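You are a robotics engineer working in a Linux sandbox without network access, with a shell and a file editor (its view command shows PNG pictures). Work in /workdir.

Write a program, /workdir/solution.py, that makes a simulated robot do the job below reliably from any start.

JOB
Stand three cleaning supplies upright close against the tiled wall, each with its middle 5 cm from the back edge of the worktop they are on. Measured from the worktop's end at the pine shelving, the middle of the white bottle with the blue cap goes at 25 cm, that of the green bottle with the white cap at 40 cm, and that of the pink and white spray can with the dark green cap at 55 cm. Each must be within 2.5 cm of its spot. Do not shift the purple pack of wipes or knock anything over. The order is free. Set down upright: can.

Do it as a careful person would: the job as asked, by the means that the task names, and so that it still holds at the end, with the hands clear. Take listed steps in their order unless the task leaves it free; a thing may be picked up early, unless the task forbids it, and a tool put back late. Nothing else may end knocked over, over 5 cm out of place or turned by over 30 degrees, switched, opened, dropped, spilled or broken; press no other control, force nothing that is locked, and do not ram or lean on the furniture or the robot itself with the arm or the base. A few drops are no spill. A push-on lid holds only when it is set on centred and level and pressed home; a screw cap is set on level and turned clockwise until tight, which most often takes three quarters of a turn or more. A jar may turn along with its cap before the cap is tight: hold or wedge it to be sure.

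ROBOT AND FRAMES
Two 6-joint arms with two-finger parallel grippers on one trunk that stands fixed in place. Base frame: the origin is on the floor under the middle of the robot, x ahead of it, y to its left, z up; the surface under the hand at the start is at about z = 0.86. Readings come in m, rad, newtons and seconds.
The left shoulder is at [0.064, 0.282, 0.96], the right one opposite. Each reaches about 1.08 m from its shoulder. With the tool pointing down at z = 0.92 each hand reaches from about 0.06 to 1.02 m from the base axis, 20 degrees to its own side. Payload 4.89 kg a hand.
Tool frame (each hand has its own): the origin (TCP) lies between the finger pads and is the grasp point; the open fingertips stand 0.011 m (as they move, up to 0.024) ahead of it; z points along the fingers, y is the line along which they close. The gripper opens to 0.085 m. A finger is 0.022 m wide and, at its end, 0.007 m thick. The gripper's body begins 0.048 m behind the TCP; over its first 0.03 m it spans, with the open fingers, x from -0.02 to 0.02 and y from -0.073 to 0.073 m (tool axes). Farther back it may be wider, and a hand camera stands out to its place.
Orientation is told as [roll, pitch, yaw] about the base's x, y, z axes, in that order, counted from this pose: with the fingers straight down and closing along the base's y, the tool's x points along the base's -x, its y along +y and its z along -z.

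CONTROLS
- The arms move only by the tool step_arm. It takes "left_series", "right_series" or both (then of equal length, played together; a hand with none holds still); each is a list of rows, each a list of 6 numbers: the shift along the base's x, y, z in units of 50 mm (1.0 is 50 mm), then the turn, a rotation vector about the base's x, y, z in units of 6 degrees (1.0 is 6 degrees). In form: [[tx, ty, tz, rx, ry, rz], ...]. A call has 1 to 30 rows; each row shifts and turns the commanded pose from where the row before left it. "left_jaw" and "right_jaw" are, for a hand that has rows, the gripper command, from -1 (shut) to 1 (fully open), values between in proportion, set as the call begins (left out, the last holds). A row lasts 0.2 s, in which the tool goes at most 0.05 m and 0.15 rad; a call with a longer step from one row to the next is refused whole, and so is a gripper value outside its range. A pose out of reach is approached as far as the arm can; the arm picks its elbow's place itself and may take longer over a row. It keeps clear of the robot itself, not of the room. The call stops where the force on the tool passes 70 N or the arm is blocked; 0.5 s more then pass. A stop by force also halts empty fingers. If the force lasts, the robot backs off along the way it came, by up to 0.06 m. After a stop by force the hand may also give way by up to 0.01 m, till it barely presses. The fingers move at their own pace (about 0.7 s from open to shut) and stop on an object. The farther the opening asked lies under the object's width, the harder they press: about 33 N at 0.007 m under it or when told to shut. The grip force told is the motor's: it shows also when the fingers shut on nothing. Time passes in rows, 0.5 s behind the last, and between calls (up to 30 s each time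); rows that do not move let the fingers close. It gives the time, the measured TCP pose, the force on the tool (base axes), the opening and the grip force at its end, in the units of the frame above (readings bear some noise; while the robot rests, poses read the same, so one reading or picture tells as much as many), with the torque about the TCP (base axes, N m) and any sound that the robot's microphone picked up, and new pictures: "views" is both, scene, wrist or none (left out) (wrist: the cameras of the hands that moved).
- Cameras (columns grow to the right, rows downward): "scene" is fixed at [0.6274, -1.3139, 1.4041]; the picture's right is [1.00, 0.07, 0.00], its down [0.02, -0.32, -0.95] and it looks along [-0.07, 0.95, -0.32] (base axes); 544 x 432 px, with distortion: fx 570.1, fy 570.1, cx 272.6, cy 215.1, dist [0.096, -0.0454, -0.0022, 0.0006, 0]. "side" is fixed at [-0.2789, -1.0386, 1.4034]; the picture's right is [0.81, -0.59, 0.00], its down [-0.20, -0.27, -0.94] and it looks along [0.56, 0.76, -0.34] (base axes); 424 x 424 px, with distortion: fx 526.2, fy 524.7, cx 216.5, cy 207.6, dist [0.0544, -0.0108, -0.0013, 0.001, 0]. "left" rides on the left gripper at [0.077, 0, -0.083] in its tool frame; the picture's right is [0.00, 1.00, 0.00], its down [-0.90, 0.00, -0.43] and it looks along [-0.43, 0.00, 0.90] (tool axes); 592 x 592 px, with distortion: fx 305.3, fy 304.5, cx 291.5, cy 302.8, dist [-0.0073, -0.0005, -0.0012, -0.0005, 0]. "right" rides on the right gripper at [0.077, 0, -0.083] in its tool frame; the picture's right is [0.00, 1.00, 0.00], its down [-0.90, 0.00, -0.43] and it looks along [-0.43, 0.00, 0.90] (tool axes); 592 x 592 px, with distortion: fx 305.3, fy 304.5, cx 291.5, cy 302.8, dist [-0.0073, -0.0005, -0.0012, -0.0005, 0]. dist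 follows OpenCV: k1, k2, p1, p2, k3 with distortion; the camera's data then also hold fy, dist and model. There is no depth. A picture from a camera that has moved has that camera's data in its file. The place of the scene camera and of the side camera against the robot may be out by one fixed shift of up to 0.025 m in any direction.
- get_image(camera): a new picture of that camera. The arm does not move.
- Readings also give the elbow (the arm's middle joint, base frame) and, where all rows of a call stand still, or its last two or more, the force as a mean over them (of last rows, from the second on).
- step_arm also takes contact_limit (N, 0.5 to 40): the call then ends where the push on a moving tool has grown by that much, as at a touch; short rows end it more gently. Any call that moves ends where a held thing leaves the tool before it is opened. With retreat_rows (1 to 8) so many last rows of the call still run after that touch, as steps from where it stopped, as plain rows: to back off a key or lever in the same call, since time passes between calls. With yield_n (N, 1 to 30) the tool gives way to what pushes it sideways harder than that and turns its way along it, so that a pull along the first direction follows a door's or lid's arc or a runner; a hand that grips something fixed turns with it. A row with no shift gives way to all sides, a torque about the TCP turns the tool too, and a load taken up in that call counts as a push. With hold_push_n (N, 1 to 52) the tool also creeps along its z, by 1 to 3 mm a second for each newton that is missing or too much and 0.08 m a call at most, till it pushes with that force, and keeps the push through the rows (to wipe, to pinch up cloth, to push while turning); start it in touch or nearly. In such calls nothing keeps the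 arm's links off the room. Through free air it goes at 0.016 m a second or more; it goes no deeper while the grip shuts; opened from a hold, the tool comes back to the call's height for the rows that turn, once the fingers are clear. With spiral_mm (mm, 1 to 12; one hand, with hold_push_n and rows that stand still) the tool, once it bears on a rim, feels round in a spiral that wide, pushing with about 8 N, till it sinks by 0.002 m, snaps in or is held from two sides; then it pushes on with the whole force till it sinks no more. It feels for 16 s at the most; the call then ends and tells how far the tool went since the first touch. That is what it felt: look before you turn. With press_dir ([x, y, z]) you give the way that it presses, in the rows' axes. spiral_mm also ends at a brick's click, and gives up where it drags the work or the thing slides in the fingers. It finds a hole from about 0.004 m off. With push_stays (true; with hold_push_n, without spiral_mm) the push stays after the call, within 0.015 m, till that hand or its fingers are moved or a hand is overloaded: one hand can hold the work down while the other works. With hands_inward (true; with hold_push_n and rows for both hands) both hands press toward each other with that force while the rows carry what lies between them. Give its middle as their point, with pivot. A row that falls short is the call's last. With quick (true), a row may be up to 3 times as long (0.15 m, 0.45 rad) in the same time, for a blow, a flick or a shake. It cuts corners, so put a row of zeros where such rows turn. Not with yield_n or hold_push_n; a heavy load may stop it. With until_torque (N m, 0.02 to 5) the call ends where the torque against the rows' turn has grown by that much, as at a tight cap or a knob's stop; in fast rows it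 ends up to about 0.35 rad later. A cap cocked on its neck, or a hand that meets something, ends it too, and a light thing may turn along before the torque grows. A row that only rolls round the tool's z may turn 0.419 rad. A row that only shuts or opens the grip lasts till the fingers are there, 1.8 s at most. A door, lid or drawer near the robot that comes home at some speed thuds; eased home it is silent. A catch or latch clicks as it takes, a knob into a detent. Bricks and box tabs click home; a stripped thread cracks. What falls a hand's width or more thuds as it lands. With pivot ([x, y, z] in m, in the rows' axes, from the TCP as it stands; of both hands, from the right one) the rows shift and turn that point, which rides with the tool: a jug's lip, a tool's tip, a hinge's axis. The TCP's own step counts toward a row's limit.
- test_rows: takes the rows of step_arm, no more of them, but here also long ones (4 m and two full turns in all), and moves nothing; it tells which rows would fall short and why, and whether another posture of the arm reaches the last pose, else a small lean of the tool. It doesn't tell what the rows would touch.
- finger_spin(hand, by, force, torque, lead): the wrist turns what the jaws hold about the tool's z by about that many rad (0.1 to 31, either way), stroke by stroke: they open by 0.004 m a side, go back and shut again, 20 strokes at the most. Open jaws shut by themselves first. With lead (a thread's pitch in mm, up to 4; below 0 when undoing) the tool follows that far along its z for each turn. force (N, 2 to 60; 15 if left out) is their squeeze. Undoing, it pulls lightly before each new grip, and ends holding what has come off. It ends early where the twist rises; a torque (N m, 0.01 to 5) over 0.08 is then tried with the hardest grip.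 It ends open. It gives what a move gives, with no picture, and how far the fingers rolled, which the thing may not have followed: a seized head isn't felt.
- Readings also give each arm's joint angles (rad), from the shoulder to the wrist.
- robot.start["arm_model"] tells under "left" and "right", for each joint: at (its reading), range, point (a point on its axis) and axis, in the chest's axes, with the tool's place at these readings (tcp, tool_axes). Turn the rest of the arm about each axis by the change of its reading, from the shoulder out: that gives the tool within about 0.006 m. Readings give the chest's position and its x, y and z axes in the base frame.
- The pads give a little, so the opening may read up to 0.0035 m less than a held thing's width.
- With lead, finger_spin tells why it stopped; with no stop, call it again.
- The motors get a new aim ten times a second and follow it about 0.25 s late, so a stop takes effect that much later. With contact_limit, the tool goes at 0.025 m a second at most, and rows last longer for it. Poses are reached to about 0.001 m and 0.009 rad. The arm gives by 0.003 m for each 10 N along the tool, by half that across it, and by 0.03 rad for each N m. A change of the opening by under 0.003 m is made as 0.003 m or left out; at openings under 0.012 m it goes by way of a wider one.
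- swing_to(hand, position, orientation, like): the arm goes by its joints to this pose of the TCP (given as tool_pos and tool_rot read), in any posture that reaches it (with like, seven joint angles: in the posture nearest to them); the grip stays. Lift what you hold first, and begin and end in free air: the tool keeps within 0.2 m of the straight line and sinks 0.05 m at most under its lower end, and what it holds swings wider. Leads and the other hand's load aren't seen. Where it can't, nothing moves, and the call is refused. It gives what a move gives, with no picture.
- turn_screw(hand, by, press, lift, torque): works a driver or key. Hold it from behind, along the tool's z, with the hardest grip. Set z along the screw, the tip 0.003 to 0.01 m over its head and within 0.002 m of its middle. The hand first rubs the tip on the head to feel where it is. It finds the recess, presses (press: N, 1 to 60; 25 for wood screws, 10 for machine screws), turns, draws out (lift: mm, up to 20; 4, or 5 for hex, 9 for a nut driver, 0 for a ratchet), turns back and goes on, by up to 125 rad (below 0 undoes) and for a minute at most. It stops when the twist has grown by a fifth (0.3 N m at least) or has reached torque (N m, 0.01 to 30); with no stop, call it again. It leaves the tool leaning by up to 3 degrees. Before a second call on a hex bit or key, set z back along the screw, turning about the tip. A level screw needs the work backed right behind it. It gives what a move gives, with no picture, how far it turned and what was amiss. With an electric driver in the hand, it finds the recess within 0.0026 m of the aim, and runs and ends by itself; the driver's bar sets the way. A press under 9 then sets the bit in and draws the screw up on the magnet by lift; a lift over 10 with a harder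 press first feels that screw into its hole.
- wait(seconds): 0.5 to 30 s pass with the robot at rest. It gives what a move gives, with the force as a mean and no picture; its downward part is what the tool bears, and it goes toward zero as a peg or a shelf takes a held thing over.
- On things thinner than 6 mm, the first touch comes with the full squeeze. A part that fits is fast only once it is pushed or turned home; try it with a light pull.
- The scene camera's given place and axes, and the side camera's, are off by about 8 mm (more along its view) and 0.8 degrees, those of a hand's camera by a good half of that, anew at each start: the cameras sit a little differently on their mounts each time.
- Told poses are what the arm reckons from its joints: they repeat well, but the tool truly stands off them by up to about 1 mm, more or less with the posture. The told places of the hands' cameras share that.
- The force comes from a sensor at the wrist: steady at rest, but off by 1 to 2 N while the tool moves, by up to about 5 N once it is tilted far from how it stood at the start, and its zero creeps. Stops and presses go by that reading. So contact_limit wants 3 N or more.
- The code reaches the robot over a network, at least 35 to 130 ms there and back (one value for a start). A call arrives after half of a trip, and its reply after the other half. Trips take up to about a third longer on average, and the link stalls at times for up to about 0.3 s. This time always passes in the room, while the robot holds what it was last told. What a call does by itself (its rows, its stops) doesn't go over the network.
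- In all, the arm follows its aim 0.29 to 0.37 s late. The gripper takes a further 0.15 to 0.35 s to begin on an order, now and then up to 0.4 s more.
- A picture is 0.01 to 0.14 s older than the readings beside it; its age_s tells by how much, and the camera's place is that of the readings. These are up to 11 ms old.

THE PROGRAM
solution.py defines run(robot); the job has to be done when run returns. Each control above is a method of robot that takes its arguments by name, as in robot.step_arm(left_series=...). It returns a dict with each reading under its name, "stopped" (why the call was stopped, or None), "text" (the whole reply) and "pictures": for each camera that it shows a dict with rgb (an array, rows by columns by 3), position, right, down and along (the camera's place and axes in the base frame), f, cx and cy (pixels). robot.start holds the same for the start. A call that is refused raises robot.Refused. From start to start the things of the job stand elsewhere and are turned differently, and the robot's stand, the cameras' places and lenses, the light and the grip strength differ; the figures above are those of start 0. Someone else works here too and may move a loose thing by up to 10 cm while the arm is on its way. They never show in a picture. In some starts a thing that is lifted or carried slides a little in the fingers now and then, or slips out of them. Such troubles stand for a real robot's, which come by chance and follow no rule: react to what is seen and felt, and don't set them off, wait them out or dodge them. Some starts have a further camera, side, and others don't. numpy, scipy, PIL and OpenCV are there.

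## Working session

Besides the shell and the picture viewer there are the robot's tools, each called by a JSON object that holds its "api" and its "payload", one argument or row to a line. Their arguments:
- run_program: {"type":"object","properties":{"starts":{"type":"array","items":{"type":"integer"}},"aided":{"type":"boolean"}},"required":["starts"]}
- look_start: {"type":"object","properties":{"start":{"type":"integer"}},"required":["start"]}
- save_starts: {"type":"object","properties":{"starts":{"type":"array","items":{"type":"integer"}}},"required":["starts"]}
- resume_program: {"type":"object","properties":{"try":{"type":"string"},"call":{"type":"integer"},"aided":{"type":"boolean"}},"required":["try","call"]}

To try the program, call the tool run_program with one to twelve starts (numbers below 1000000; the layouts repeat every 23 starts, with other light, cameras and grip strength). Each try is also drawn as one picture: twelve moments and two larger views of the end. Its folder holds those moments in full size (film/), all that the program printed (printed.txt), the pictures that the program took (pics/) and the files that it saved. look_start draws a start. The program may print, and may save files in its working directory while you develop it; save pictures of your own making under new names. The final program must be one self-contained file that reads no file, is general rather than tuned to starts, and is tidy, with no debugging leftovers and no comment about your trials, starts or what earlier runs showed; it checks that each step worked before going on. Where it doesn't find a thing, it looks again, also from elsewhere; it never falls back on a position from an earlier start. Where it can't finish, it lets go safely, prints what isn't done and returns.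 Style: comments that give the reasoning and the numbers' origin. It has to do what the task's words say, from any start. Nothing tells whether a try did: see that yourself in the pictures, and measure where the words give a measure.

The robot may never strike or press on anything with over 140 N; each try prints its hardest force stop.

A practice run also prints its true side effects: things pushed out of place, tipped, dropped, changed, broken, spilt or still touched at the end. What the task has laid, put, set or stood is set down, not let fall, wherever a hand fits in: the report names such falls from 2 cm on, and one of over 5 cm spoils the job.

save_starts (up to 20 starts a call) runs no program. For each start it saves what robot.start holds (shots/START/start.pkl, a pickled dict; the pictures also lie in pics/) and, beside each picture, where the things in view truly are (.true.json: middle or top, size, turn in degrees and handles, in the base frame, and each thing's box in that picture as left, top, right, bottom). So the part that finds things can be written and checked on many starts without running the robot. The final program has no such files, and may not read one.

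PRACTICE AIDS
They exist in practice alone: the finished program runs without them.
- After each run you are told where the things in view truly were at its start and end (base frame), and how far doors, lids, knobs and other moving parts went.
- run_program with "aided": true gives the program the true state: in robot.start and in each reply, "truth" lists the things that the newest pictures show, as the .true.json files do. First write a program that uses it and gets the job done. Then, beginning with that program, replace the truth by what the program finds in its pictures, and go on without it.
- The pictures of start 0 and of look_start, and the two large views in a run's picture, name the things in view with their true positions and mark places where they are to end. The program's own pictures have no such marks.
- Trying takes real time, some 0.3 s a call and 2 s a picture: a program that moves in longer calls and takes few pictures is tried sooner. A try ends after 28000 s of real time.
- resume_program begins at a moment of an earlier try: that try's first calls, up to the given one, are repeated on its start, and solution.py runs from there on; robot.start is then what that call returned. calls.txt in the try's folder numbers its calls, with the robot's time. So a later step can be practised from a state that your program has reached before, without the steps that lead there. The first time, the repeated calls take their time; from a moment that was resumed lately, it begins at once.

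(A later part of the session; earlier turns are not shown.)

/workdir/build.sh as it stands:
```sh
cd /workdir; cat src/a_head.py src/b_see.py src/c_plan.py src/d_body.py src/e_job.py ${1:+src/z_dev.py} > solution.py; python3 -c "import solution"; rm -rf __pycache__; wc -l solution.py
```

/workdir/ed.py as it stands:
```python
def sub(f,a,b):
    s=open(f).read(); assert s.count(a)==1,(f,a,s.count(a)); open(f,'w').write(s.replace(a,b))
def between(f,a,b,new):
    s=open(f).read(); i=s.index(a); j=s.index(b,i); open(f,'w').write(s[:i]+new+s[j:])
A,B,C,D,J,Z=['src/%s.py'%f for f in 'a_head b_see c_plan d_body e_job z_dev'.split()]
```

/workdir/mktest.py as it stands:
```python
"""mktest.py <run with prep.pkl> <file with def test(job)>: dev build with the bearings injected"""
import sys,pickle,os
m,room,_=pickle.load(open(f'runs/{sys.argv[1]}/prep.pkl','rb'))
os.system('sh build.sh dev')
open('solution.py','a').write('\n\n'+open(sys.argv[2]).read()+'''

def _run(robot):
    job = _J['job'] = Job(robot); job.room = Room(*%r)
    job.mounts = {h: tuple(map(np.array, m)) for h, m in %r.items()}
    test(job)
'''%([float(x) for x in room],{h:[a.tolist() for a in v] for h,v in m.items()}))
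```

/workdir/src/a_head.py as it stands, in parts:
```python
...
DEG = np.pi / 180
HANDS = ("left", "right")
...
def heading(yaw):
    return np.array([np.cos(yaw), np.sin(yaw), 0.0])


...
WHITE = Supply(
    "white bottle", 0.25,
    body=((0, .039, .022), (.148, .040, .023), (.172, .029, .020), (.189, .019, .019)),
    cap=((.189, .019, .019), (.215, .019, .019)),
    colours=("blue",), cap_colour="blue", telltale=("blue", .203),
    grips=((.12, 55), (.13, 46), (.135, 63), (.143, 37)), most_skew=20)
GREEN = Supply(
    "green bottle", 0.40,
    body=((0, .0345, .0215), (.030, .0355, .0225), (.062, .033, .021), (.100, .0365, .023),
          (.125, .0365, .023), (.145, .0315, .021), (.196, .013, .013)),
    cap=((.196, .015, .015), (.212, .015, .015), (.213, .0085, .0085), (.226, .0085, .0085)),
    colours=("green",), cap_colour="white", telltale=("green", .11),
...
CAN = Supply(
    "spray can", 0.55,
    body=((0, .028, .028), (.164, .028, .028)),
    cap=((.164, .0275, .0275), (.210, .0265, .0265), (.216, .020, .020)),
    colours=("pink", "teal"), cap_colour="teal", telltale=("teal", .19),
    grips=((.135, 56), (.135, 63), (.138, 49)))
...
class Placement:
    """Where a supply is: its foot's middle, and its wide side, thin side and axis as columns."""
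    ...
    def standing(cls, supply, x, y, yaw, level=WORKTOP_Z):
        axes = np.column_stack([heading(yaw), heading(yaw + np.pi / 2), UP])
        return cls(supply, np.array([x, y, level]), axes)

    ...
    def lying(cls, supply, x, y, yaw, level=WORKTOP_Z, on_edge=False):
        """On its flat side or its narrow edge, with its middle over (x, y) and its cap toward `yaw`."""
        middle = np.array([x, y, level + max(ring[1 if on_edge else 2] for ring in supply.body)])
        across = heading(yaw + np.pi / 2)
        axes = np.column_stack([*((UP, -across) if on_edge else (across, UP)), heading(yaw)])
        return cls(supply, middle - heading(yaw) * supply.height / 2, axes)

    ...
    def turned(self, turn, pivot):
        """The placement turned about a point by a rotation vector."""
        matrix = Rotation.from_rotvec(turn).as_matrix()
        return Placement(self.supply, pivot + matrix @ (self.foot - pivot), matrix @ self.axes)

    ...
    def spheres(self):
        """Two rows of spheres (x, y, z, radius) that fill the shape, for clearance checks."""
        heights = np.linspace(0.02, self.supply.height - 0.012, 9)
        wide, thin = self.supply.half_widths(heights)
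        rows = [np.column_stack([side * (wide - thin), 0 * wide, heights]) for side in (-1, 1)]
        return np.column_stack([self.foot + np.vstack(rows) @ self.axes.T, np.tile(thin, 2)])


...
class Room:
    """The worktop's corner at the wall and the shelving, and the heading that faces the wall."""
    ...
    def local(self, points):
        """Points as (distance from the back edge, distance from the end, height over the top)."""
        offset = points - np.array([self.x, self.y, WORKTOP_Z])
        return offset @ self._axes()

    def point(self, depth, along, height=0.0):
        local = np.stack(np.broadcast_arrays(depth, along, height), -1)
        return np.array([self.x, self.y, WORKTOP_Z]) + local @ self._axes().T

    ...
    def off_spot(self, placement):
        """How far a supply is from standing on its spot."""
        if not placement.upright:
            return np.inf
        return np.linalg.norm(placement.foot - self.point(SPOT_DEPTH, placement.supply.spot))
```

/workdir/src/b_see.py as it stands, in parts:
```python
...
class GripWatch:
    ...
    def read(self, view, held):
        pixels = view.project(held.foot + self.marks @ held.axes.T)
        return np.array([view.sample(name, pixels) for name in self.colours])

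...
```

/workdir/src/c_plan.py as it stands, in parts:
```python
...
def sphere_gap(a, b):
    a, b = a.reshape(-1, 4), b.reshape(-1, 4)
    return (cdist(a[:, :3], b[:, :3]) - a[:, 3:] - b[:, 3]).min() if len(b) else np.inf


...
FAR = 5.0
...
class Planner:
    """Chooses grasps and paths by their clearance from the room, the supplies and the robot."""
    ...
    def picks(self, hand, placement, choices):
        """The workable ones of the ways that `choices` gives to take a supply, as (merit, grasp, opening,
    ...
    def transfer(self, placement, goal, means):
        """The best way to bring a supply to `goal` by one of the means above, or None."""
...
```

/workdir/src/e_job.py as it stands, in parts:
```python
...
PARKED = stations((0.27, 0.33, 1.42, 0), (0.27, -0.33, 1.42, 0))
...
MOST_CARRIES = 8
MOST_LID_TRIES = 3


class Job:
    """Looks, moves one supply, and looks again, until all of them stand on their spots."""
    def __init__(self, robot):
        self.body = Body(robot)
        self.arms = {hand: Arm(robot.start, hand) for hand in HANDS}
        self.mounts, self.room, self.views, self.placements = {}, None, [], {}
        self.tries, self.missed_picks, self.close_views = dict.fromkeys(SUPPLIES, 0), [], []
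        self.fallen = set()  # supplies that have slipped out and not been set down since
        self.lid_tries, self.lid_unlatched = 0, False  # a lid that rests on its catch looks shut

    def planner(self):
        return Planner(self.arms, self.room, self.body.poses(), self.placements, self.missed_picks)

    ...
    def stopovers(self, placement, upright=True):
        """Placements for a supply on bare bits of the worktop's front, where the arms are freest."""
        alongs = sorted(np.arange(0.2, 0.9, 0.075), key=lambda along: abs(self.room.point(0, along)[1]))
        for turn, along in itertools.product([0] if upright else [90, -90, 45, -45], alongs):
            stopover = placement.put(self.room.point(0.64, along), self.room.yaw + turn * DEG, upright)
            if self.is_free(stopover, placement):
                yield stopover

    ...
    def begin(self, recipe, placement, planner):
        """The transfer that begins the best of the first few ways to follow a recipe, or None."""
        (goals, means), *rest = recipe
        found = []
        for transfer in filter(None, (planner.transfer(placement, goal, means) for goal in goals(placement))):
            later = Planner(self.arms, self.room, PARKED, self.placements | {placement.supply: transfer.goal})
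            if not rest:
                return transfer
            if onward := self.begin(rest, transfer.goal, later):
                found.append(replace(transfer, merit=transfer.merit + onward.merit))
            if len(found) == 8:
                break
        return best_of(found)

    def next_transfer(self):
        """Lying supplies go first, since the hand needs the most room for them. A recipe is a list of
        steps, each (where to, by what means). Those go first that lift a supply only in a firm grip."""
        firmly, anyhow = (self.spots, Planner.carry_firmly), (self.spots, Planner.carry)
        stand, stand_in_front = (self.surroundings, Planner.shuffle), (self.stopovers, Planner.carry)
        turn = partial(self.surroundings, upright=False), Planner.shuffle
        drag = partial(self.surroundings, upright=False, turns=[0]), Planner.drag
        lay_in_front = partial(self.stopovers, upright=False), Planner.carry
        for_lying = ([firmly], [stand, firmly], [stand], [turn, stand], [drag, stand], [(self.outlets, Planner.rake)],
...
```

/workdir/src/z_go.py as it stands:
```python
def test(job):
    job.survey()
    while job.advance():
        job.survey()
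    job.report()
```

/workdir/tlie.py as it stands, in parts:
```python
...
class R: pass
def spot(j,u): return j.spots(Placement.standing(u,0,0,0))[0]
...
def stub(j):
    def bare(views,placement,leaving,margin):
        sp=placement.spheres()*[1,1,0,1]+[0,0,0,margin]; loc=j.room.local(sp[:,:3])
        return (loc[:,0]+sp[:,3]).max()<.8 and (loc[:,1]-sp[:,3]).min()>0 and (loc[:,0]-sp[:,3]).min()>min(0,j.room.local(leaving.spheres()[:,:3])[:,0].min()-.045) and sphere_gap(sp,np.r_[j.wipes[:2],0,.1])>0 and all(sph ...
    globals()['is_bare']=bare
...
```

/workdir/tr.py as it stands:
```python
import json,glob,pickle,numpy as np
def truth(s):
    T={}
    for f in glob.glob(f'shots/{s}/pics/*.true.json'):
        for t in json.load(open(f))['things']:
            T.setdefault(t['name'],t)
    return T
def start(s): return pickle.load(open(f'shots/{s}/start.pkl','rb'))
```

{"api": "resume_program", "payload": {
  "try": "031_start8101",
  "call": 123
}}

```text
start 8101: the program ran to its end; ended at 494 s after 93 calls; force stops 0; side effects: polish aerosol tipped; picture: runs/037_start8101/film.png
truly, at the start (base frame, m): cream cleaner middle [0.463, 0.246, 0.963], turned 0.0 degrees; kitchen unit worktop top [0.591, -0.203, 0.86], turned -90.0 degrees; washing-up liquid middle [0.293, 0.178, 0.972], turned 0.0 degrees; air freshener can middle [0.228, -0.119, 0.957], turned 71.0 degrees; pack of floor wipes middle [0.337, -0.414, 0.886], turned -171.0 degrees; cream cleaner flip lid middle [0.463, 0.246, 1.07], turned to -0.0 degrees (shut 0.0, open 150.0); lid middle [0.228, -0.119, 1.05], turned 71.0 degrees; towel roll middle [0.616, 0.53, 1.051]; sign slider middle [0.592, 0.573, 1.278], slid to 0.0 (shut 0.0, open 0.058); wooden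 scrubbing brush middle [0.54, 0.28, 0.907], turned 0.0 degrees; sponge middle [0.53, -0.17, 0.876]; dishwasher sign middle [0.621, 0.578, 1.278], turned 0.0 degrees; vinegar mister button middle [0.703, 0.42, 0.981], slid to -0.0 (shut 0.0, open 0.004); vinegar mister cap middle [0.703, 0.42, 0.978], turned -70.0 degrees; water mister button middle [0.734, 0.371, 0.981], slid to -0.0 (shut 0.0, open 0.004); water mister cap middle [0.734, 0.371, 0.978], turned -70.0 degrees
truly, at the end (base frame, m): cream cleaner middle [0.938, 0.192, 0.963], turned 4.0 degrees; kitchen unit worktop top [0.591, -0.203, 0.86], turned -90.0 degrees; washing-up liquid middle [0.933, 0.043, 0.972], turned -179.0 degrees; air freshener can middle [0.751, 0.057, 0.888], turned 170.0 degrees; pack of floor wipes middle [0.337, -0.414, 0.886], turned -171.0 degrees; sesame jar middle [0.582, 0.568, 1.544], turned -90.0 degrees; sign slider middle [0.592, 0.573, 1.278], slid to 0.0 (shut 0.0, open 0.058)
truly, parts that move: cream cleaner flip lid turns from 0 (shut) to 150 (open) degrees: -0 at the start, -0 to -0 on the way, -0 at the end; sign slider slides from 0 (shut) to 58 (open) mm: 0 at the start, 0 to 0 on the way, 0 at the end; vinegar mister button slides from 0 (shut) to 4 (open) mm: -0 at the start, -0 to -0 on the way, -0 at the end; water mister button slides from 0 (shut) to 4 (open) mm: -0 at the start, -0 to -0 on the way, -0 at the end; soap mister button slides from 0 (shut) to 4 (open) mm: -0 at the start, -0 to -0 on the way, -0 at the end; top kitchen unit drawer slides from 0 (shut) to 655 (open) mm: 0 at the start, 0 to 0 on the way, 0 at the end
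spray l h135 t56 w0 yaw -20 op85 ->[0.1  0.65] lying
can [0.128 0.552 0.028] 105.3895209366429
spray l RAKE t29 y-59 [0.128 0.552 0.028] 105  0 at [0.11 0.55 0.08] -> [0.26 0.48]
  press 4 True z 0.9599 -> 0.9402 clicks 0
can [0.258 0.475 0.028] 80.22012231267941
spray l RAKE t29 y-59 [0.258 0.475 0.028] 80  0 at [0.26 0.48 0.08] -> [0.24 0.38]
  press 4 True z 0.9597 -> 0.9423 clicks 0
can [0.239 0.377 0.028] 80.29587635953989
clock 494 real 301 pics 30
```

```bash
cd /workdir && python3 mktest.py 031_start8311 src/z_go.py
```

```text
1693 solution.py
```

{"api": "resume_program", "payload": {
  "try": "031_start8311",
  "call": 164
}}

```text
start 8311: the program ran to its end; ended at 905 s after 337 calls; force stops 4, the hardest at 551 N; side effects: scale brush tipped; washing up liquid tipped; cream cleaner tipped; scale brush was pushed out of place; cream cleaner was dropped, not set down; washing up liquid was dropped, not set down; picture: runs/038_start8311/film.png
truly, at the start (base frame, m): cream cleaner middle [0.299, 0.132, 0.963], turned 0.0 degrees; kitchen unit worktop top [0.641, -0.303, 0.86], turned -90.0 degrees; washing-up liquid middle [0.275, -0.101, 0.972], turned 0.0 degrees; air freshener can middle [0.456, -0.501, 0.957], turned -52.0 degrees; pack of floor wipes middle [0.34, -0.675, 0.886], turned -10.0 degrees; lid middle [0.456, -0.501, 1.05], turned -52.0 degrees; wooden scrubbing brush middle [0.59, 0.18, 0.907], turned 0.0 degrees; cream cleaner flip lid middle [0.299, 0.132, 1.07], turned to -0.0 degrees (shut 0.0, open 150.0); vinegar bowl middle [0.6, -0.44, 0.894], turned 0.0 degrees; sponge middle [0.58, -0.27, 0.876]; spray arm middle [0.595, -0.07, 0.868], turned 84.0 degrees; water mister cap middle [0.784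, 0.271, 0.978], turned -70.0 degrees; nail brush middle [0.665, -0.08, 0.877], turned 88.0 degrees; steel scourer middle [0.69, -0.33, 0.877]; towel roll middle [0.666, 0.43, 1.051]; water mister middle [0.784, 0.271, 0.915], turned -70.0 degrees
truly, at the end (base frame, m): cream cleaner middle [0.393, -0.588, 0.883], turned 84.0 degrees; kitchen unit worktop top [0.641, -0.303, 0.86], turned -90.0 degrees; washing-up liquid middle [0.911, -0.19, 0.885], turned 5.0 degrees; air freshener can middle [0.986, -0.205, 0.957], turned -1.0 degrees; pack of floor wipes middle [0.34, -0.682, 0.886], turned -5.0 degrees
truly, parts that move: cream cleaner flip lid turns from 0 (shut) to 150 (open) degrees: -0 at the start, -0 to -0 on the way, 0 at the end; water mister button slides from 0 (shut) to 4 (open) mm: -0 at the start, -0 to -0 on the way, -0 at the end; vinegar mister button slides from 0 (shut) to 4 (open) mm: -0 at the start, -0 to -0 on the way, -0 at the end; soap mister button slides from 0 (shut) to 4 (open) mm: -0 at the start, -0 to -0 on the way, -0 at the end; top kitchen unit drawer slides from 0 (shut) to 655 (open) mm: 0 at the start, 0 to 0 on the way, 0 at the end; second kitchen unit drawer slides from 0 (shut) to 655 (open) mm: 0 at the start, 0 to 0 on the way, 0 at the end; sign slider slides from 0 (shut) to 58 (open) mm: 0 at the start, 0 to 0 on the way, 0 at the end
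t50 y-60 [0.126 0.534 0.023] -85  0 at [0.13 0.51 0.07] -> [0.24 0.44]
  stop t=773 row 1 steps farther than a row can; nothing moved
  stop t=776 row 1 steps farther than a row can; nothing moved
  stop t=780 row 1 steps farther than a row can; nothing moved
  stop t=783 row 1 steps farther than a row can; nothing moved
  stop t=786 row 1 steps farther than a row can; nothing moved
  stop t=791 row 1 steps farther than a row can; nothing moved
  stop t=798 row 1 steps farther than a row can; nothing moved
  stop t=806 row 1 steps farther than a row can; nothing moved
green r RAKE t50 y-60 [0.126 0.536 0.023] -84  0 at [0.13 0.51 0.07] -> [0.24 0.44]
  stop t=806 row 1 steps farther than a row can; nothing moved
  stop t=809 row 1 steps farther than a row can; nothing moved
  stop t=812 row 1 steps farther than a row can; nothing moved
  stop t=816 row 1 steps farther than a row can; nothing moved
  stop t=819 row 1 steps farther than a row can; nothing moved
  stop t=824 row 1 steps farther than a row can; nothing moved
  stop t=830 row 1 steps farther than a row can; nothing moved
  stop t=838 row 1 steps farther than a row can; nothing moved
green r RAKE t50 y-60 [0.127 0.535 0.023] -85  0 at [0.13 0.51 0.07] -> [0.24 0.44]
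  stop t=838 row 1 steps farther than a row can; nothing moved
  stop t=841 row 1 steps farther than a row can; nothing moved
  stop t=845 row 1 steps farther than a row can; nothing moved
  stop t=848 row 1 steps farther than a row can; nothing moved
  stop t=852 row 1 steps farther than a row can; nothing moved
  stop t=857 row 1 steps farther than a row can; nothing moved
  stop t=863 row 1 steps farther than a row can; nothing moved
  stop t=872 row 1 steps farther than a row can; nothing moved
green r RAKE t50 y-60 [0.126 0.535 0.023] -84  0 at [0.13 0.51 0.07] -> [0.24 0.44]
  stop t=872 row 1 steps farther than a row can; nothing moved
  stop t=875 row 1 steps farther than a row can; nothing moved
  stop t=879 row 1 steps farther than a row can; nothing moved
  stop t=882 row 1 steps farther than a row can; nothing moved
  stop t=885 row 1 steps farther than a row can; nothing moved
  stop t=890 row 1 steps farther than a row can; nothing moved
  stop t=897 row 1 steps farther than a row can; nothing moved
  stop t=905 row 1 steps farther than a row can; nothing moved
Not done: the white bottle was not found.
Not done: the green bottle lies on its side.
Done: the spray can stands 3 mm from its spot.
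clock 905 real 750 pics 85
```

View /workdir/runs/038_start8311/film.png

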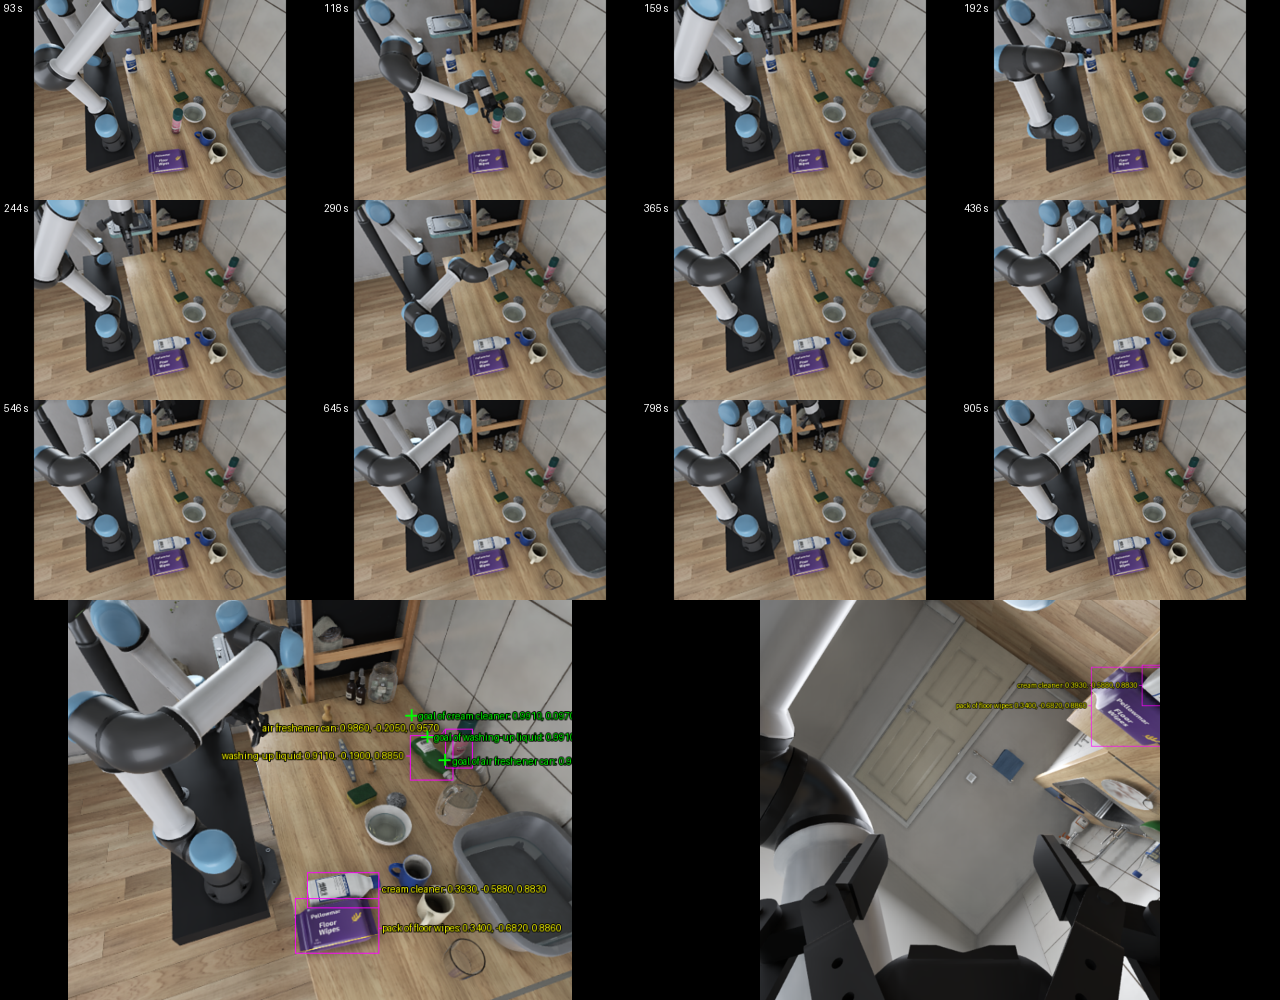

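```bash
cd /workdir && head -30 runs/038_start8311/printed.txt; sed 's/Supply(name=\(.............\).*most_skew=[0-9]*)/\1/' runs/038_start8311/log.txt | cut -c1-250 | sed -n 11,90p
```

```text
  stop t=354 row 1 steps farther than a row can; nothing moved
  stop t=357 row 1 steps farther than a row can; nothing moved
  stop t=361 row 1 steps farther than a row can; nothing moved
  stop t=365 row 1 steps farther than a row can; nothing moved
  stop t=372 row 1 steps farther than a row can; nothing moved
  stop t=380 row 1 steps farther than a row can; nothing moved
green r RAKE t50 y-60 [0.126 0.535 0.023] -85  0 at [0.13 0.51 0.07] -> [0.24 0.44]
  stop t=380 row 1 steps farther than a row can; nothing moved
  stop t=383 row 1 steps farther than a row can; nothing moved
  stop t=387 row 1 steps farther than a row can; nothing moved
  stop t=390 row 1 steps farther than a row can; nothing moved
  stop t=393 row 1 steps farther than a row can; nothing moved
  stop t=398 row 1 steps farther than a row can; nothing moved
  stop t=404 row 1 steps farther than a row can; nothing moved
  stop t=412 row 1 steps farther than a row can; nothing moved
green r RAKE t50 y-60 [0.126 0.536 0.023] -84  0 at [0.13 0.51 0.07] -> [0.24 0.44]
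  stop t=412 row 1 steps farther than a row can; nothing moved
  stop t=415 row 1 steps farther than a row can; nothing moved
  stop t=419 row 1 steps farther than a row can; nothing moved
  stop t=422 row 1 steps farther than a row can; nothing moved
  stop t=425 row 1 steps farther than a row can; nothing moved
  stop t=430 row 1 steps farther than a row can; nothing moved
  stop t=436 row 1 steps farther than a row can; nothing moved
  stop t=444 row 1 steps farther than a row can; nothing moved
green r RAKE t50 y-60 [0.126 0.536 0.023] -84  0 at [0.13 0.51 0.07] -> [0.24 0.44]
  stop t=444 row 1 steps farther than a row can; nothing moved
  stop t=447 row 1 steps farther than a row can; nothing moved
  stop t=451 row 1 steps farther than a row can; nothing moved
  stop t=454 row 1 steps farther than a row can; nothing moved
  stop t=457 row 1 steps farther than a row can; nothing moved
  step r t=365.2 [0.207, -0.28, 1.271, 1.27, -1.749] w 0.0851 F [-3.7, -0.1, 1.4] {} row 1 steps farther than a row can; nothing moved
  picture 3 left
  step l t=371.8 [0.621, -0.055, 1.26, 0.382, -0.003] w 0.0851 F [-0.5, 0.8, -0.3] {} 
  step r t=371.8 [0.207, -0.28, 1.271, 1.27, -1.749] w 0.0851 F [-3.8, -0.3, 1.9] {} row 1 steps farther than a row can; nothing moved
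  picture 4 left
  step l t=379.9 [0.269, 0.33, 1.42, 0.003, 0.001] w 0.0851 F [-0.9, -0.4, 0.0] {} 
  step r t=379.9 [0.207, -0.28, 1.271, 1.27, -1.749] w 0.0851 F [-3.8, 0.0, 1.5] {} row 1 steps farther than a row can; nothing moved
SURVEY 5 [('green', [0.914, -0.177, 0.883], -85, np.False_, '', 0, 0.57), ('spray', [0.988, -0.206, 0.96], 0, np.True_, '', 90, 0.4)]
RAKE
  step r t=379.9 [0.207, -0.28, 1.271, 1.27, -1.749] w 0.0851 F [-3.8, 0.0, 1.5] {} row 1 steps farther than a row can; nothing moved
  step l t=382.8 [0.271, 0.33, 1.42, -0.006, 0.002] w 0.0851 F [-1.0, -0.5, 0.0] {} 
  step r t=382.8 [0.207, -0.28, 1.271, 1.27, -1.749] w 0.0851 F [-3.8, 0.0, 1.2] {} row 1 steps farther than a row can; nothing moved
  step l t=386.6 [0.621, 0.115, 1.26, 0.385, -0.002] w 0.0851 F [-0.8, 0.3, -1.0] {} 
  step r t=386.6 [0.207, -0.28, 1.271, 1.27, -1.749] w 0.0851 F [-4.2, -0.1, 0.9] {} row 1 steps farther than a row can; nothing moved
  picture 5 left
  step l t=389.8 [0.36, 0.199, 1.369, 0.002, -0.004] w 0.0851 F [-0.3, -0.5, 0.0] {} 
  step r t=389.8 [0.207, -0.28, 1.271, 1.27, -1.749] w 0.0851 F [-4.1, 0.3, 1.4] {} row 1 steps farther than a row can; nothing moved
  picture 6 left
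  step l t=393.4 [0.27, 0.33, 1.421, -0.0, 0.005] w 0.0851 F [-0.6, -0.2, -0.1] {} 
  step r t=393.4 [0.207, -0.28, 1.271, 1.27, -1.749] w 0.0851 F [-3.9, 0.1, 1.4] {} row 1 steps farther than a row can; nothing moved
  picture 7 left
  step l t=397.5 [0.3, 0.15, 1.35, -0.527, -0.004] w 0.0851 F [-1.1, -1.1, 1.3] {} 
  step r t=397.5 [0.207, -0.28, 1.271, 1.27, -1.749] w 0.0851 F [-4.0, 0.2, 1.6] {} row 1 steps farther than a row can; nothing moved
  picture 8 left
  step l t=403.8 [0.62, -0.055, 1.26, 0.386, 0.002] w 0.0851 F [-0.2, 0.4, -0.8] {} 
  step r t=403.8 [0.207, -0.28, 1.271, 1.27, -1.749] w 0.0851 F [-4.0, -0.1, 1.6] {} row 1 steps farther than a row can; nothing moved
  picture 9 left
  step l t=412.1 [0.27, 0.329, 1.419, 0.002, -0.004] w 0.0851 F [-0.3, -0.8, 0.2] {} 
  step r t=412.1 [0.207, -0.28, 1.271, 1.27, -1.749] w 0.0851 F [-3.9, -0.2, 1.7] {} row 1 steps farther than a row can; nothing moved
SURVEY 5 [('green', [0.913, -0.179, 0.883], -84, np.False_, '', 0, 0.57), ('spray', [0.987, -0.205, 0.96], 0, np.True_, '', 90, 0.39)]
RAKE
  step r t=412.1 [0.207, -0.28, 1.271, 1.27, -1.749] w 0.0851 F [-3.9, -0.2, 1.7] {} row 1 steps farther than a row can; nothing moved
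  step l t=414.9 [0.27, 0.331, 1.42, 0.002, 0.005] w 0.0851 F [-0.4, -0.4, -0.3] {} 
  step r t=414.9 [0.207, -0.28, 1.271, 1.27, -1.749] w 0.0851 F [-3.9, 0.0, 1.8] {} row 1 steps farther than a row can; nothing moved
  step l t=418.8 [0.621, 0.115, 1.26, 0.38, 0.002] w 0.0851 F [-0.9, 0.5, -0.7] {} 
  step r t=418.8 [0.207, -0.28, 1.271, 1.27, -1.749] w 0.0851 F [-3.9, -0.2, 1.5] {} row 1 steps farther than a row can; nothing moved
  picture 10 left
  step l t=421.9 [0.36, 0.199, 1.37, 0.002, -0.0] w 0.0851 F [-0.1, -0.6, -0.1] {} 
  step r t=421.9 [0.207, -0.28, 1.271, 1.27, -1.749] w 0.0851 F [-3.8, -0.5, 1.4] {} row 1 steps farther than a row can; nothing moved
  picture 11 left
  step l t=425.3 [0.269, 0.33, 1.42, 0.002, -0.002] w 0.0851 F [-0.2, -0.6, 0.2] {} 
  step r t=425.3 [0.207, -0.28, 1.271, 1.27, -1.749] w 0.0851 F [-3.8, -0.5, 1.7] {} row 1 steps farther than a row can; nothing moved
  picture 12 left
  step l t=429.7 [0.3, 0.15, 1.35, -0.527, -0.001] w 0.0851 F [-1.3, -1.0, 1.8] {} 
  step r t=429.7 [0.207, -0.28, 1.271, 1.27, -1.749] w 0.0851 F [-4.2, 0.0, 1.9] {} row 1 steps farther than a row can; nothing moved
  picture 13 left
  step l t=436.2 [0.621, -0.056, 1.26, 0.386, -0.003] w 0.0851 F [-0.4, 1.0, -0.3] {} 
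  step r t=436.2 [0.207, -0.28, 1.271, 1.27, -1.749] w 0.0851 F [-4.1, -0.2, 1.4] {} row 1 steps farther than a row can; nothing moved
  picture 14 left
  step l t=444.1 [0.27, 0.33, 1.42, -0.0, -0.002] w 0.0851 F [-0.3, -0.8, -0.4] {} 
  step r t=444.1 [0.207, -0.28, 1.271, 1.27, -1.749] w 0.0851 F [-4.2, 0.1, 1.7] {} row 1 steps farther than a row can; nothing moved
SURVEY 5 [('green', [0.913, -0.178, 0.883], -84, np.False_, '', 0, 0.57), ('spray', [0.987, -0.206, 0.96], 0, np.True_, '', 90, 0.39)]
RAKE
  step r t=444.1 [0.207, -0.28, 1.271, 1.27, -1.749] w 0.0851 F [-4.2, 0.1, 1.7] {} row 1 steps farther than a row can; nothing moved
  step l t=446.9 [0.27, 0.33, 1.42, -0.0, 0.0] w 0.0851 F [-0.5, -1.1, -0.5] {} 
  step r t=446.9 [0.207, -0.28, 1.271, 1.27, -1.749] w 0.0851 F [-4.3, -0.3, 1.7] {} row 1 steps farther than a row can; nothing moved
  step l t=450.8 [0.62, 0.114, 1.26, 0.381, 0.005] w 0.0851 F [-0.2, 0.2, -0.7] {} 
  step r t=450.8 [0.207, -0.28, 1.271, 1.27, -1.749] w 0.0851 F [-4.3, -0.3, 1.7] {} row 1 steps farther than a row can; nothing moved
  picture 15 left
  step l t=453.9 [0.36, 0.199, 1.37, 0.002, 0.0] w 0.0851 F [-0.4, -0.1, 0.0] {} 
  step r t=453.9 [0.207, -0.28, 1.271, 1.27, -1.749] w 0.0851 F [-4.0, -0.3, 1.8] {} row 1 steps farther than a row can; nothing moved
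  picture 16 left
  step l t=457.3 [0.271, 0.33, 1.419, -0.004, 0.0] w 0.0851 F [-0.7, -0.3, 0.0] {} 
  step r t=457.3 [0.207, -0.28, 1.271, 1.27, -1.749] w 0.0851 F [-3.9, -0.3, 1.6] {} row 1 steps farther than a row can; nothing moved
  picture 17 left
  step l t=461.9 [0.299, 0.15, 1.35, -0.522, 0.002] w 0.0851 F [-0.9, -1.6, 1.4] {} 
  step r t=461.9 [0.207, -0.28, 1.271, 1.27, -1.749] w 0.0851 F [-3.8, -0.3, 1.8] {} row 1 steps farther than a row can; nothing moved
  picture 18 left
  step l t=468.3 [0.621, -0.055, 1.261, 0.382, 0.001] w 0.0851 F [-0.6, 0.9, -1.2] {} 
  step r t=468.3 [0.207, -0.28, 1.271, 1.27, -1.749] w 0.0851 F [-3.8, -0.2, 2.1] {} row 1 steps farther than a row can; nothing moved
  picture 19 left
  step l t=476.4 [0.27, 0.33, 1.42, 0.007, -0.005] w 0.0851 F [-0.4, -0.5, -0.6] {} 
  step r t=476.4 [0.207, -0.28, 1.271, 1.27, -1.749] w 0.0851 F [-3.8, -0.3, 1.9] {} row 1 steps farther than a row can; nothing moved
SURVEY 5 [('green', [0.913, -0.178, 0.883], -84, np.False_, '', 0, 0.58), ('spray', [0.988, -0.206, 0.96], 0, np.True_, '', 90, 0.39)]
RAKE
  step r t=476.4 [0.207, -0.28, 1.271, 1.27, -1.749] w 0.0851 F [-3.8, -0.3, 1.9] {} row 1 steps farther than a row can; nothing moved
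  step l t=479.1 [0.27, 0.33, 1.42, -0.002, -0.005] w 0.0851 F [-0.5, 0.0, -0.3] {} 
  step r t=479.1 [0.207, -0.28, 1.271, 1.27, -1.749] w 0.0851 F [-3.8, -0.5, 1.7] {} row 1 steps farther than a row can; nothing moved
  step l t=483.0 [0.621, 0.115, 1.26, 0.38, 0.001] w 0.0851 F [-0.8, 0.5, -0.6] {} 
  step r t=483.0 [0.207, -0.28, 1.271, 1.27, -1.749] w 0.0851 F [-3.9, -0.4, 1.8] {} row 1 steps farther than a row can; nothing moved
```

```bash
cd /workdir && sed -n '162,168p' runs/038_start8311/calls.txt; echo "force stops printed by my own part:"; grep -c -i "force" runs/038_start8311/printed.txt; grep "stop t" runs/038_start8311/printed.txt | cut -d' ' -f5- | sort | uniq -c; head -3 runs/038_start8311/log.txt | cut -c1-200
cat > /tmp/g.py <<'E'
import sys; sys.argv=['x','k']; exec(open('/workdir/tlie.py').read())
def play(s,room,pl):
    r=R(); r.start=start(s); j=Job(r); j.room=room; j.body.poses=lambda:dict(PARKED); j.wipes=np.array([.3,-.7,.9]); stub(j)
    j.placements=pl(j); out=[]
    g=j.placements[GREEN]
    if g.upright: print('green straight to its spot:', j.planner().transfer(g,spot(j,GREEN),Planner.carry))
    for n in range(12):
        t=j.next_transfer()
        if not t: break
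        j.placements[t.goal.supply]=t.goal
        out.append('%s %s %s>%s'%(t.goal.supply.name[:5],t.hand[0],'RAKE' if isinstance(t,Stroke) else 'DRAG' if t.dragged else 'up' if t.goal.upright else 'lie',room.local(t.goal.middle)[:2].round(2)))
    print([round(room.off_spot(p),3) for p in j.placements.values()],out,flush=True)
room=Room(1.041,.347,0); L=lambda u,d,a,y: Placement.lying(u,*room.point(d,a)[:2],y*DEG)
play(8,room,lambda j:{WHITE:L(WHITE,.09,.39,-62),CAN:spot(j,CAN),GREEN:Placement.standing(GREEN,*room.point(.27,.5)[:2],0)})
play(8,room,lambda j:{WHITE:L(WHITE,.09,.39,-62),CAN:spot(j,CAN),GREEN:L(GREEN,.17,.58,-50)})
room=Room(.991,.397,0)
play(10,room,lambda j:{WHITE:L(WHITE,.12,.3,-110),GREEN:L(GREEN,.046,.54,-90),CAN:(lambda p:Placement(CAN,p.foot+[0,0,.068],p.axes))((lambda p:p.turned(42*DEG*heading(p.yaw-np.pi/2),p.middle))(L(CAN,.113,.662,-100)))})
E
python3 /tmp/g.py
```

```text
162 350.1 s step_arm
163 350.1 s get_image
164 350.2 s get_image
165 354.0 s step_arm
166 354.1 s get_image
167 357.1 s step_arm
168 357.4 s get_image
force stops printed by my own part:
0
    134 row 1 steps farther than a row can; nothing moved
  step l t=354.0 [0.621, 0.115, 1.261, 0.381, -0.003] w 0.0851 F [-0.5, 0.3, -1.0] {} 
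  step r t=354.0 [0.207, -0.28, 1.271, 1.27, -1.749] w 0.0851 F [-3.7, -0.2, 1.8] {} row 1 steps farther than a row can; nothing moved
  picture 0 left
green straight to its spot: None
[0.004, 0.004, 0.004] ['white l RAKE>[0.19 0.36]', 'white l lie>[0.28 0.33]', 'white r up>[0.23 0.35]', 'white l up>[0.05 0.25]', 'green r up>[0.05 0.4 ]']
[0.004, 0.004, 0.004] ['white r RAKE>[0.23 0.35]', 'white r up>[0.21 0.39]', 'green r RAKE>[0.23 0.5 ]', 'green r lie>[0.31 0.57]', 'green r up>[0.31 0.57]', 'white l up>[0.05 0.25]', 'green r up>[0.05 0.4 ]']
[0.004, inf, 0.116] ['spray r up>[0.14 0.62]', 'white r DRAG>[0.26 0.25]', 'white l up>[0.31 0.39]', 'green r RAKE>[0.1  0.54]', 'white l up>[0.05 0.25]']
```

```bash
cd /workdir && python3 - <<'E'
from ed import *
sub(J,'''                    return transfer
        return None

    # -- Handling''','''                    return transfer
        return self.make_way(planner)

    def make_way(self, planner):
        """A transfer that takes a standing supply away from beside one that lies out of reach, or None."""
        lying = [placement for placement in self.placements.values() if not placement.upright]
        gap = lambda placement: min((sphere_gap(placement.spheres(), p.spheres()) for p in lying), default=FAR)
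        for placement in sorted(self.placements.values(), key=gap):
            if placement.upright and gap(placement) < 0.1 and self.ways_made < MOST_WAYS_MADE:
                if transfer := self.begin([(self.stopovers, Planner.carry)], placement, planner):
                    self.ways_made += 1
                    return transfer
        return None

    # -- Handling''')
sub(J,"MOST_LID_TRIES = 3\n","MOST_LID_TRIES = 3\nMOST_WAYS_MADE = 3\n")
sub(J,"        self.lid_tries, self.lid_unlatched","        self.ways_made = 0\n        self.lid_tries, self.lid_unlatched")
E
python3 /tmp/g.py | tail -1; python3 mktest.py 031_start9256 src/z_go.py
```

```text
[0.004, inf, 0.116] ['spray r up>[0.14 0.62]', 'white r DRAG>[0.26 0.25]', 'white l up>[0.31 0.39]', 'green r RAKE>[0.1  0.54]', 'white l up>[0.05 0.25]']
1706 solution.py
```

{"api": "resume_program", "payload": {
  "try": "031_start9256",
  "call": 143
}}

```text
start 9256: the program ran to its end; ended at 1124 s after 290 calls; force stops 0; side effects: none; picture: runs/039_start9256/film.png
truly, at the start (base frame, m): cream cleaner middle [0.24, 0.183, 0.963], turned 0.0 degrees; kitchen unit worktop top [0.591, -0.253, 0.86], turned -90.0 degrees; washing-up liquid middle [0.246, -0.12, 0.972], turned 0.0 degrees; air freshener can middle [0.334, -0.086, 0.957], turned -105.0 degrees; pack of floor wipes middle [0.335, -0.535, 0.886], turned -151.0 degrees; lid middle [0.334, -0.086, 1.05], turned -105.0 degrees; wooden scrubbing brush middle [0.54, 0.23, 0.907], turned 0.0 degrees; sponge middle [0.53, -0.22, 0.876]; cream cleaner flip lid middle [0.24, 0.183, 1.07], turned to -0.0 degrees (shut 0.0, open 150.0); towel roll middle [0.616, 0.48, 1.051]; vinegar mister cap middle [0.703, 0.37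, 0.978], turned -70.0 degrees; water mister button middle [0.734, 0.321, 0.981], slid to -0.0 (shut 0.0, open 0.004); water mister cap middle [0.734, 0.321, 0.978], turned -70.0 degrees; steel scourer middle [0.64, -0.28, 0.877]; sign slider middle [0.592, 0.523, 1.278], slid to 0.0 (shut 0.0, open 0.058); soap mister cap middle [0.75, 0.378, 0.978], turned -70.0 degrees
truly, at the end (base frame, m): cream cleaner middle [0.938, 0.147, 0.963], turned -144.0 degrees; kitchen unit worktop top [0.591, -0.253, 0.86], turned -90.0 degrees; washing-up liquid middle [0.938, -0.004, 0.973], turned 21.0 degrees; air freshener can middle [0.941, -0.155, 0.957], turned 51.0 degrees; pack of floor wipes middle [0.335, -0.535, 0.886], turned -151.0 degrees; sesame jar middle [0.582, 0.518, 1.544], turned -90.0 degrees; sign slider middle [0.592, 0.523, 1.278], slid to 0.0 (shut 0.0, open 0.058); dishwasher sign middle [0.621, 0.528, 1.278], turned 0.0 degrees; sesame jar lid middle [0.582, 0.518, 1.683], turned to -0.0 degrees (shut 0.0, open 150.0)
truly, parts that move: cream cleaner flip lid turns from 0 (shut) to 150 (open) degrees: -0 at the start, -0 to -0 on the way, -0 at the end; water mister button slides from 0 (shut) to 4 (open) mm: -0 at the start, -0 to -0 on the way, -0 at the end; sign slider slides from 0 (shut) to 58 (open) mm: 0 at the start, 0 to 0 on the way, 0 at the end; sesame jar lid turns from 0 (shut) to 150 (open) degrees: -0 at the start, -0 to -0 on the way, -0 at the end; vinegar mister button slides from 0 (shut) to 4 (open) mm: -0 at the start, -0 to -0 on the way, -0 at the end; soap mister button slides from 0 (shut) to 4 (open) mm: -0 at the start, -0 to -0 on the way, -0 at the end
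white l h100 t52 w1 yaw -108 op85 ->[0.2 0.3] 
  lies [0.148 0.312 0.023] -108  0
  stop t=378 stopped in row 7 (left hand): the held thing left the tool; the comman
The white bottle needs another try: it slipped out of the fingers.
white l h100 t52 w1 yaw -100 op85 ->[0.23 0.37] 
  lies [0.151 0.314 0.023] -100  0
green r RAKE t40 y-30 [0.056 0.537 0.036] -78 E 0 at [0.06 0.52 0.1 ] -> [0.2  0.57]
  press 4 False z 0.9759 -> 0.9429 clicks 0
white l h130 t46 w0 yaw 47 op85 ->[0.05 0.25] 
green r RAKE t40 y-30 [0.042 0.537 0.023] -79  0 at [0.05 0.52 0.07] -> [0.17 0.45]
  press 4 True z 0.9491 -> 0.9346 clicks 0
spray l h100 t52 w1 yaw -146 op85 ->[0.05 0.55] 
  lies [0.314 0.465 0.028] -146  0
green r h100 t78 w1 yaw -76 op85 ->[0.34 0.34] lying
  lies [0.163 0.45  0.023] -76  0
green r h100 t58 w1 yaw -32 op85 ->[0.2  0.39] 
  lies [0.244 0.397 0.023] -32  0
The green bottle needs another try: it is not where it was.
green r h100 t90 w1 yaw -32 op85 ->[0.34 0.34] lying
  lies [0.165 0.453 0.023] -32  0
green r h100 t58 w1 yaw -32 op85 ->[0.2  0.42] 
  lies [0.247 0.397 0.023] -32  0
  slid h100 b9 t63
green l h105 t50 w0 yaw 41 op85 ->[0.05 0.4 ] 
Done: the white bottle stands 3 mm from its spot.
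Done: the green bottle stands 3 mm from its spot.
Done: the spray can stands 3 mm from its spot.
clock 1124 real 1113 pics 106
```

```bash
cd /workdir && cat > /tmp/g2.py <<'E'
import sys; sys.argv=['x','k']; exec(open('/workdir/tlie.py').read())
room=Room(.991,.397,0); L=lambda u,d,a,y: Placement.lying(u,*room.point(d,a)[:2],y*DEG)
r=R(); r.start=start(10); j=Job(r); j.room=room; j.body.poses=lambda:dict(PARKED); j.wipes=np.array([.3,-.7,.9]); stub(j)
j.placements={WHITE:spot(j,WHITE),GREEN:L(GREEN,.1,.54,-90),CAN:Placement.standing(CAN,*room.point(.14,.62)[:2],0)}
P=j.planner(); c=j.placements[CAN]
print('gap',sphere_gap(c.spheres(),j.placements[GREEN].spheres()))
for h in HANDS: print(h,len(P.picks(h,c,grasp_choices)))
print(len(list(j.stopovers(c)))); print(j.make_way(P))
j.placements[GREEN]=L(GREEN,.046,.54,-90); P=j.planner()
print('gap',sphere_gap(c.spheres(),j.placements[GREEN].spheres())); t=j.make_way(P); print(t and (t.hand,room.local(t.goal.middle)))
E
python3 /tmp/g2.py
```

```text
gap -0.0030153169363819864
left 28
right 8
10
None
gap 0.04619476868103334
('left', array([0.64 , 0.425, 0.108]))
```

View /workdir/runs/039_start9256/film.png

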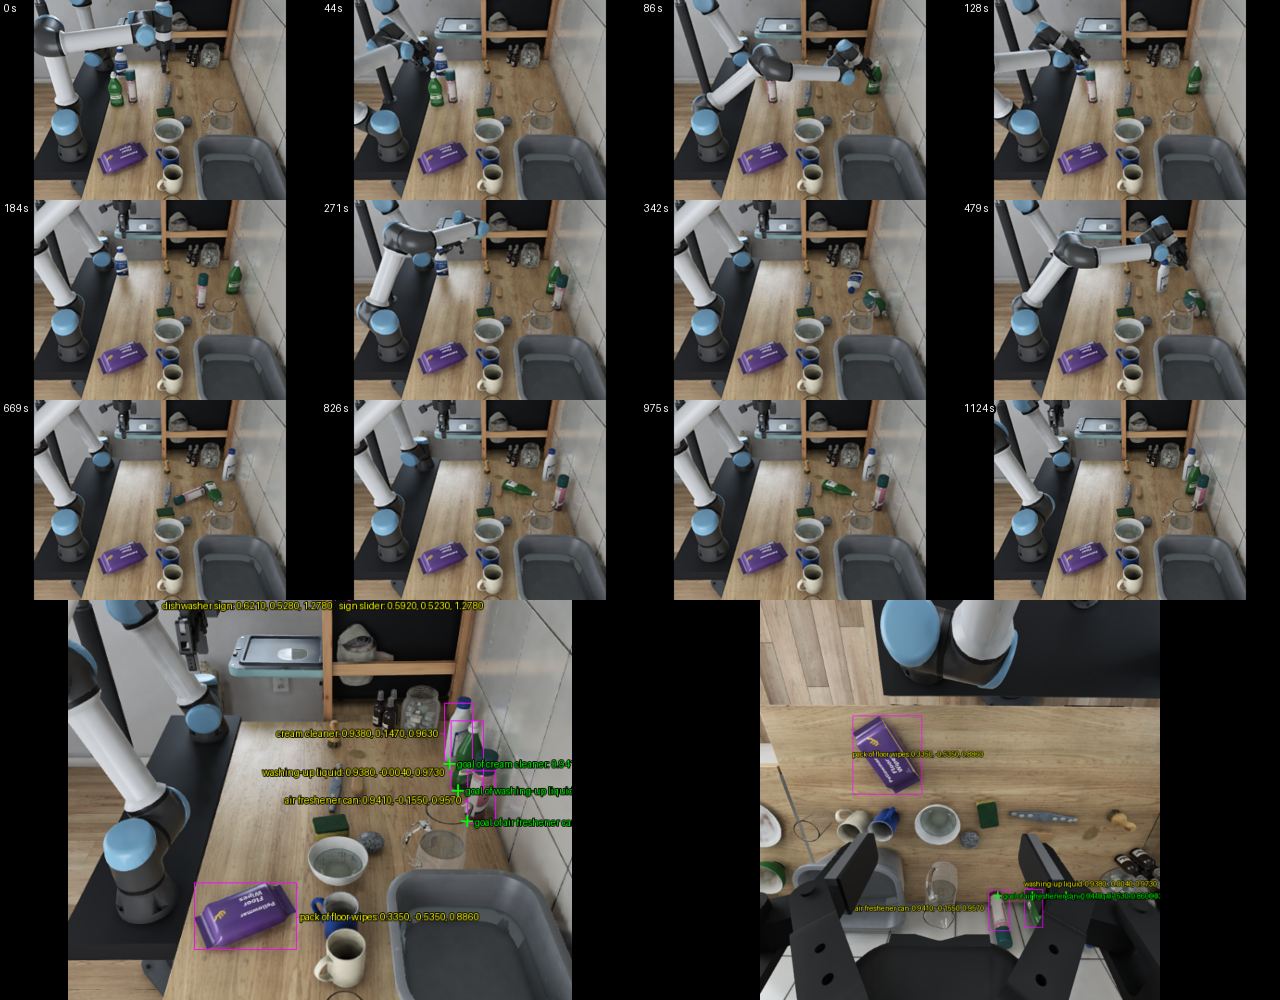

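```bash
cd /workdir && python3 - <<'E'
from ed import *
sub(C,'''        found = []
        for hand, height in itertools.product(HANDS, (0.10, 0.07, 0.13, 0.04)):''','''        swept = np.linspace(placement.spheres(), goal.spheres(), 5)[1:]  # at first it may lean on another
        if any(other.upright and sphere_gap(swept, other.spheres()) < 0.01 for other in self.placements.values()):
            return None
        found = []
        for hand, height in itertools.product(HANDS, (0.10, 0.07, 0.13, 0.04)):''')
E
python3 /tmp/g.py; sh build.sh dev
```

```text
green straight to its spot: None
[0.004, 0.004, 0.004] ['white l RAKE>[0.19 0.36]', 'white l lie>[0.28 0.33]', 'white r up>[0.23 0.35]', 'white l up>[0.05 0.25]', 'green r up>[0.05 0.4 ]']
[0.004, 0.004, 0.004] ['white r RAKE>[0.23 0.35]', 'white r up>[0.21 0.39]', 'green r RAKE>[0.23 0.5 ]', 'green r lie>[0.31 0.57]', 'green r up>[0.31 0.57]', 'white l up>[0.05 0.25]', 'green r up>[0.05 0.4 ]']
[0.004, 0.004, 0.004] ['spray r up>[0.14 0.62]', 'white r DRAG>[0.26 0.25]', 'white l up>[0.31 0.39]', 'green r RAKE>[0.08 0.5 ]', 'green l RAKE>[0.19 0.4 ]', 'green l lie>[0.19 0.25]', 'green l up>[0.19 0.3 ]', 'spray r up>[0.05 0.55]', 'green r up>[0.05 0.4 ]', 'white l up>[0.05 0.25]']
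1709 solution.py
```

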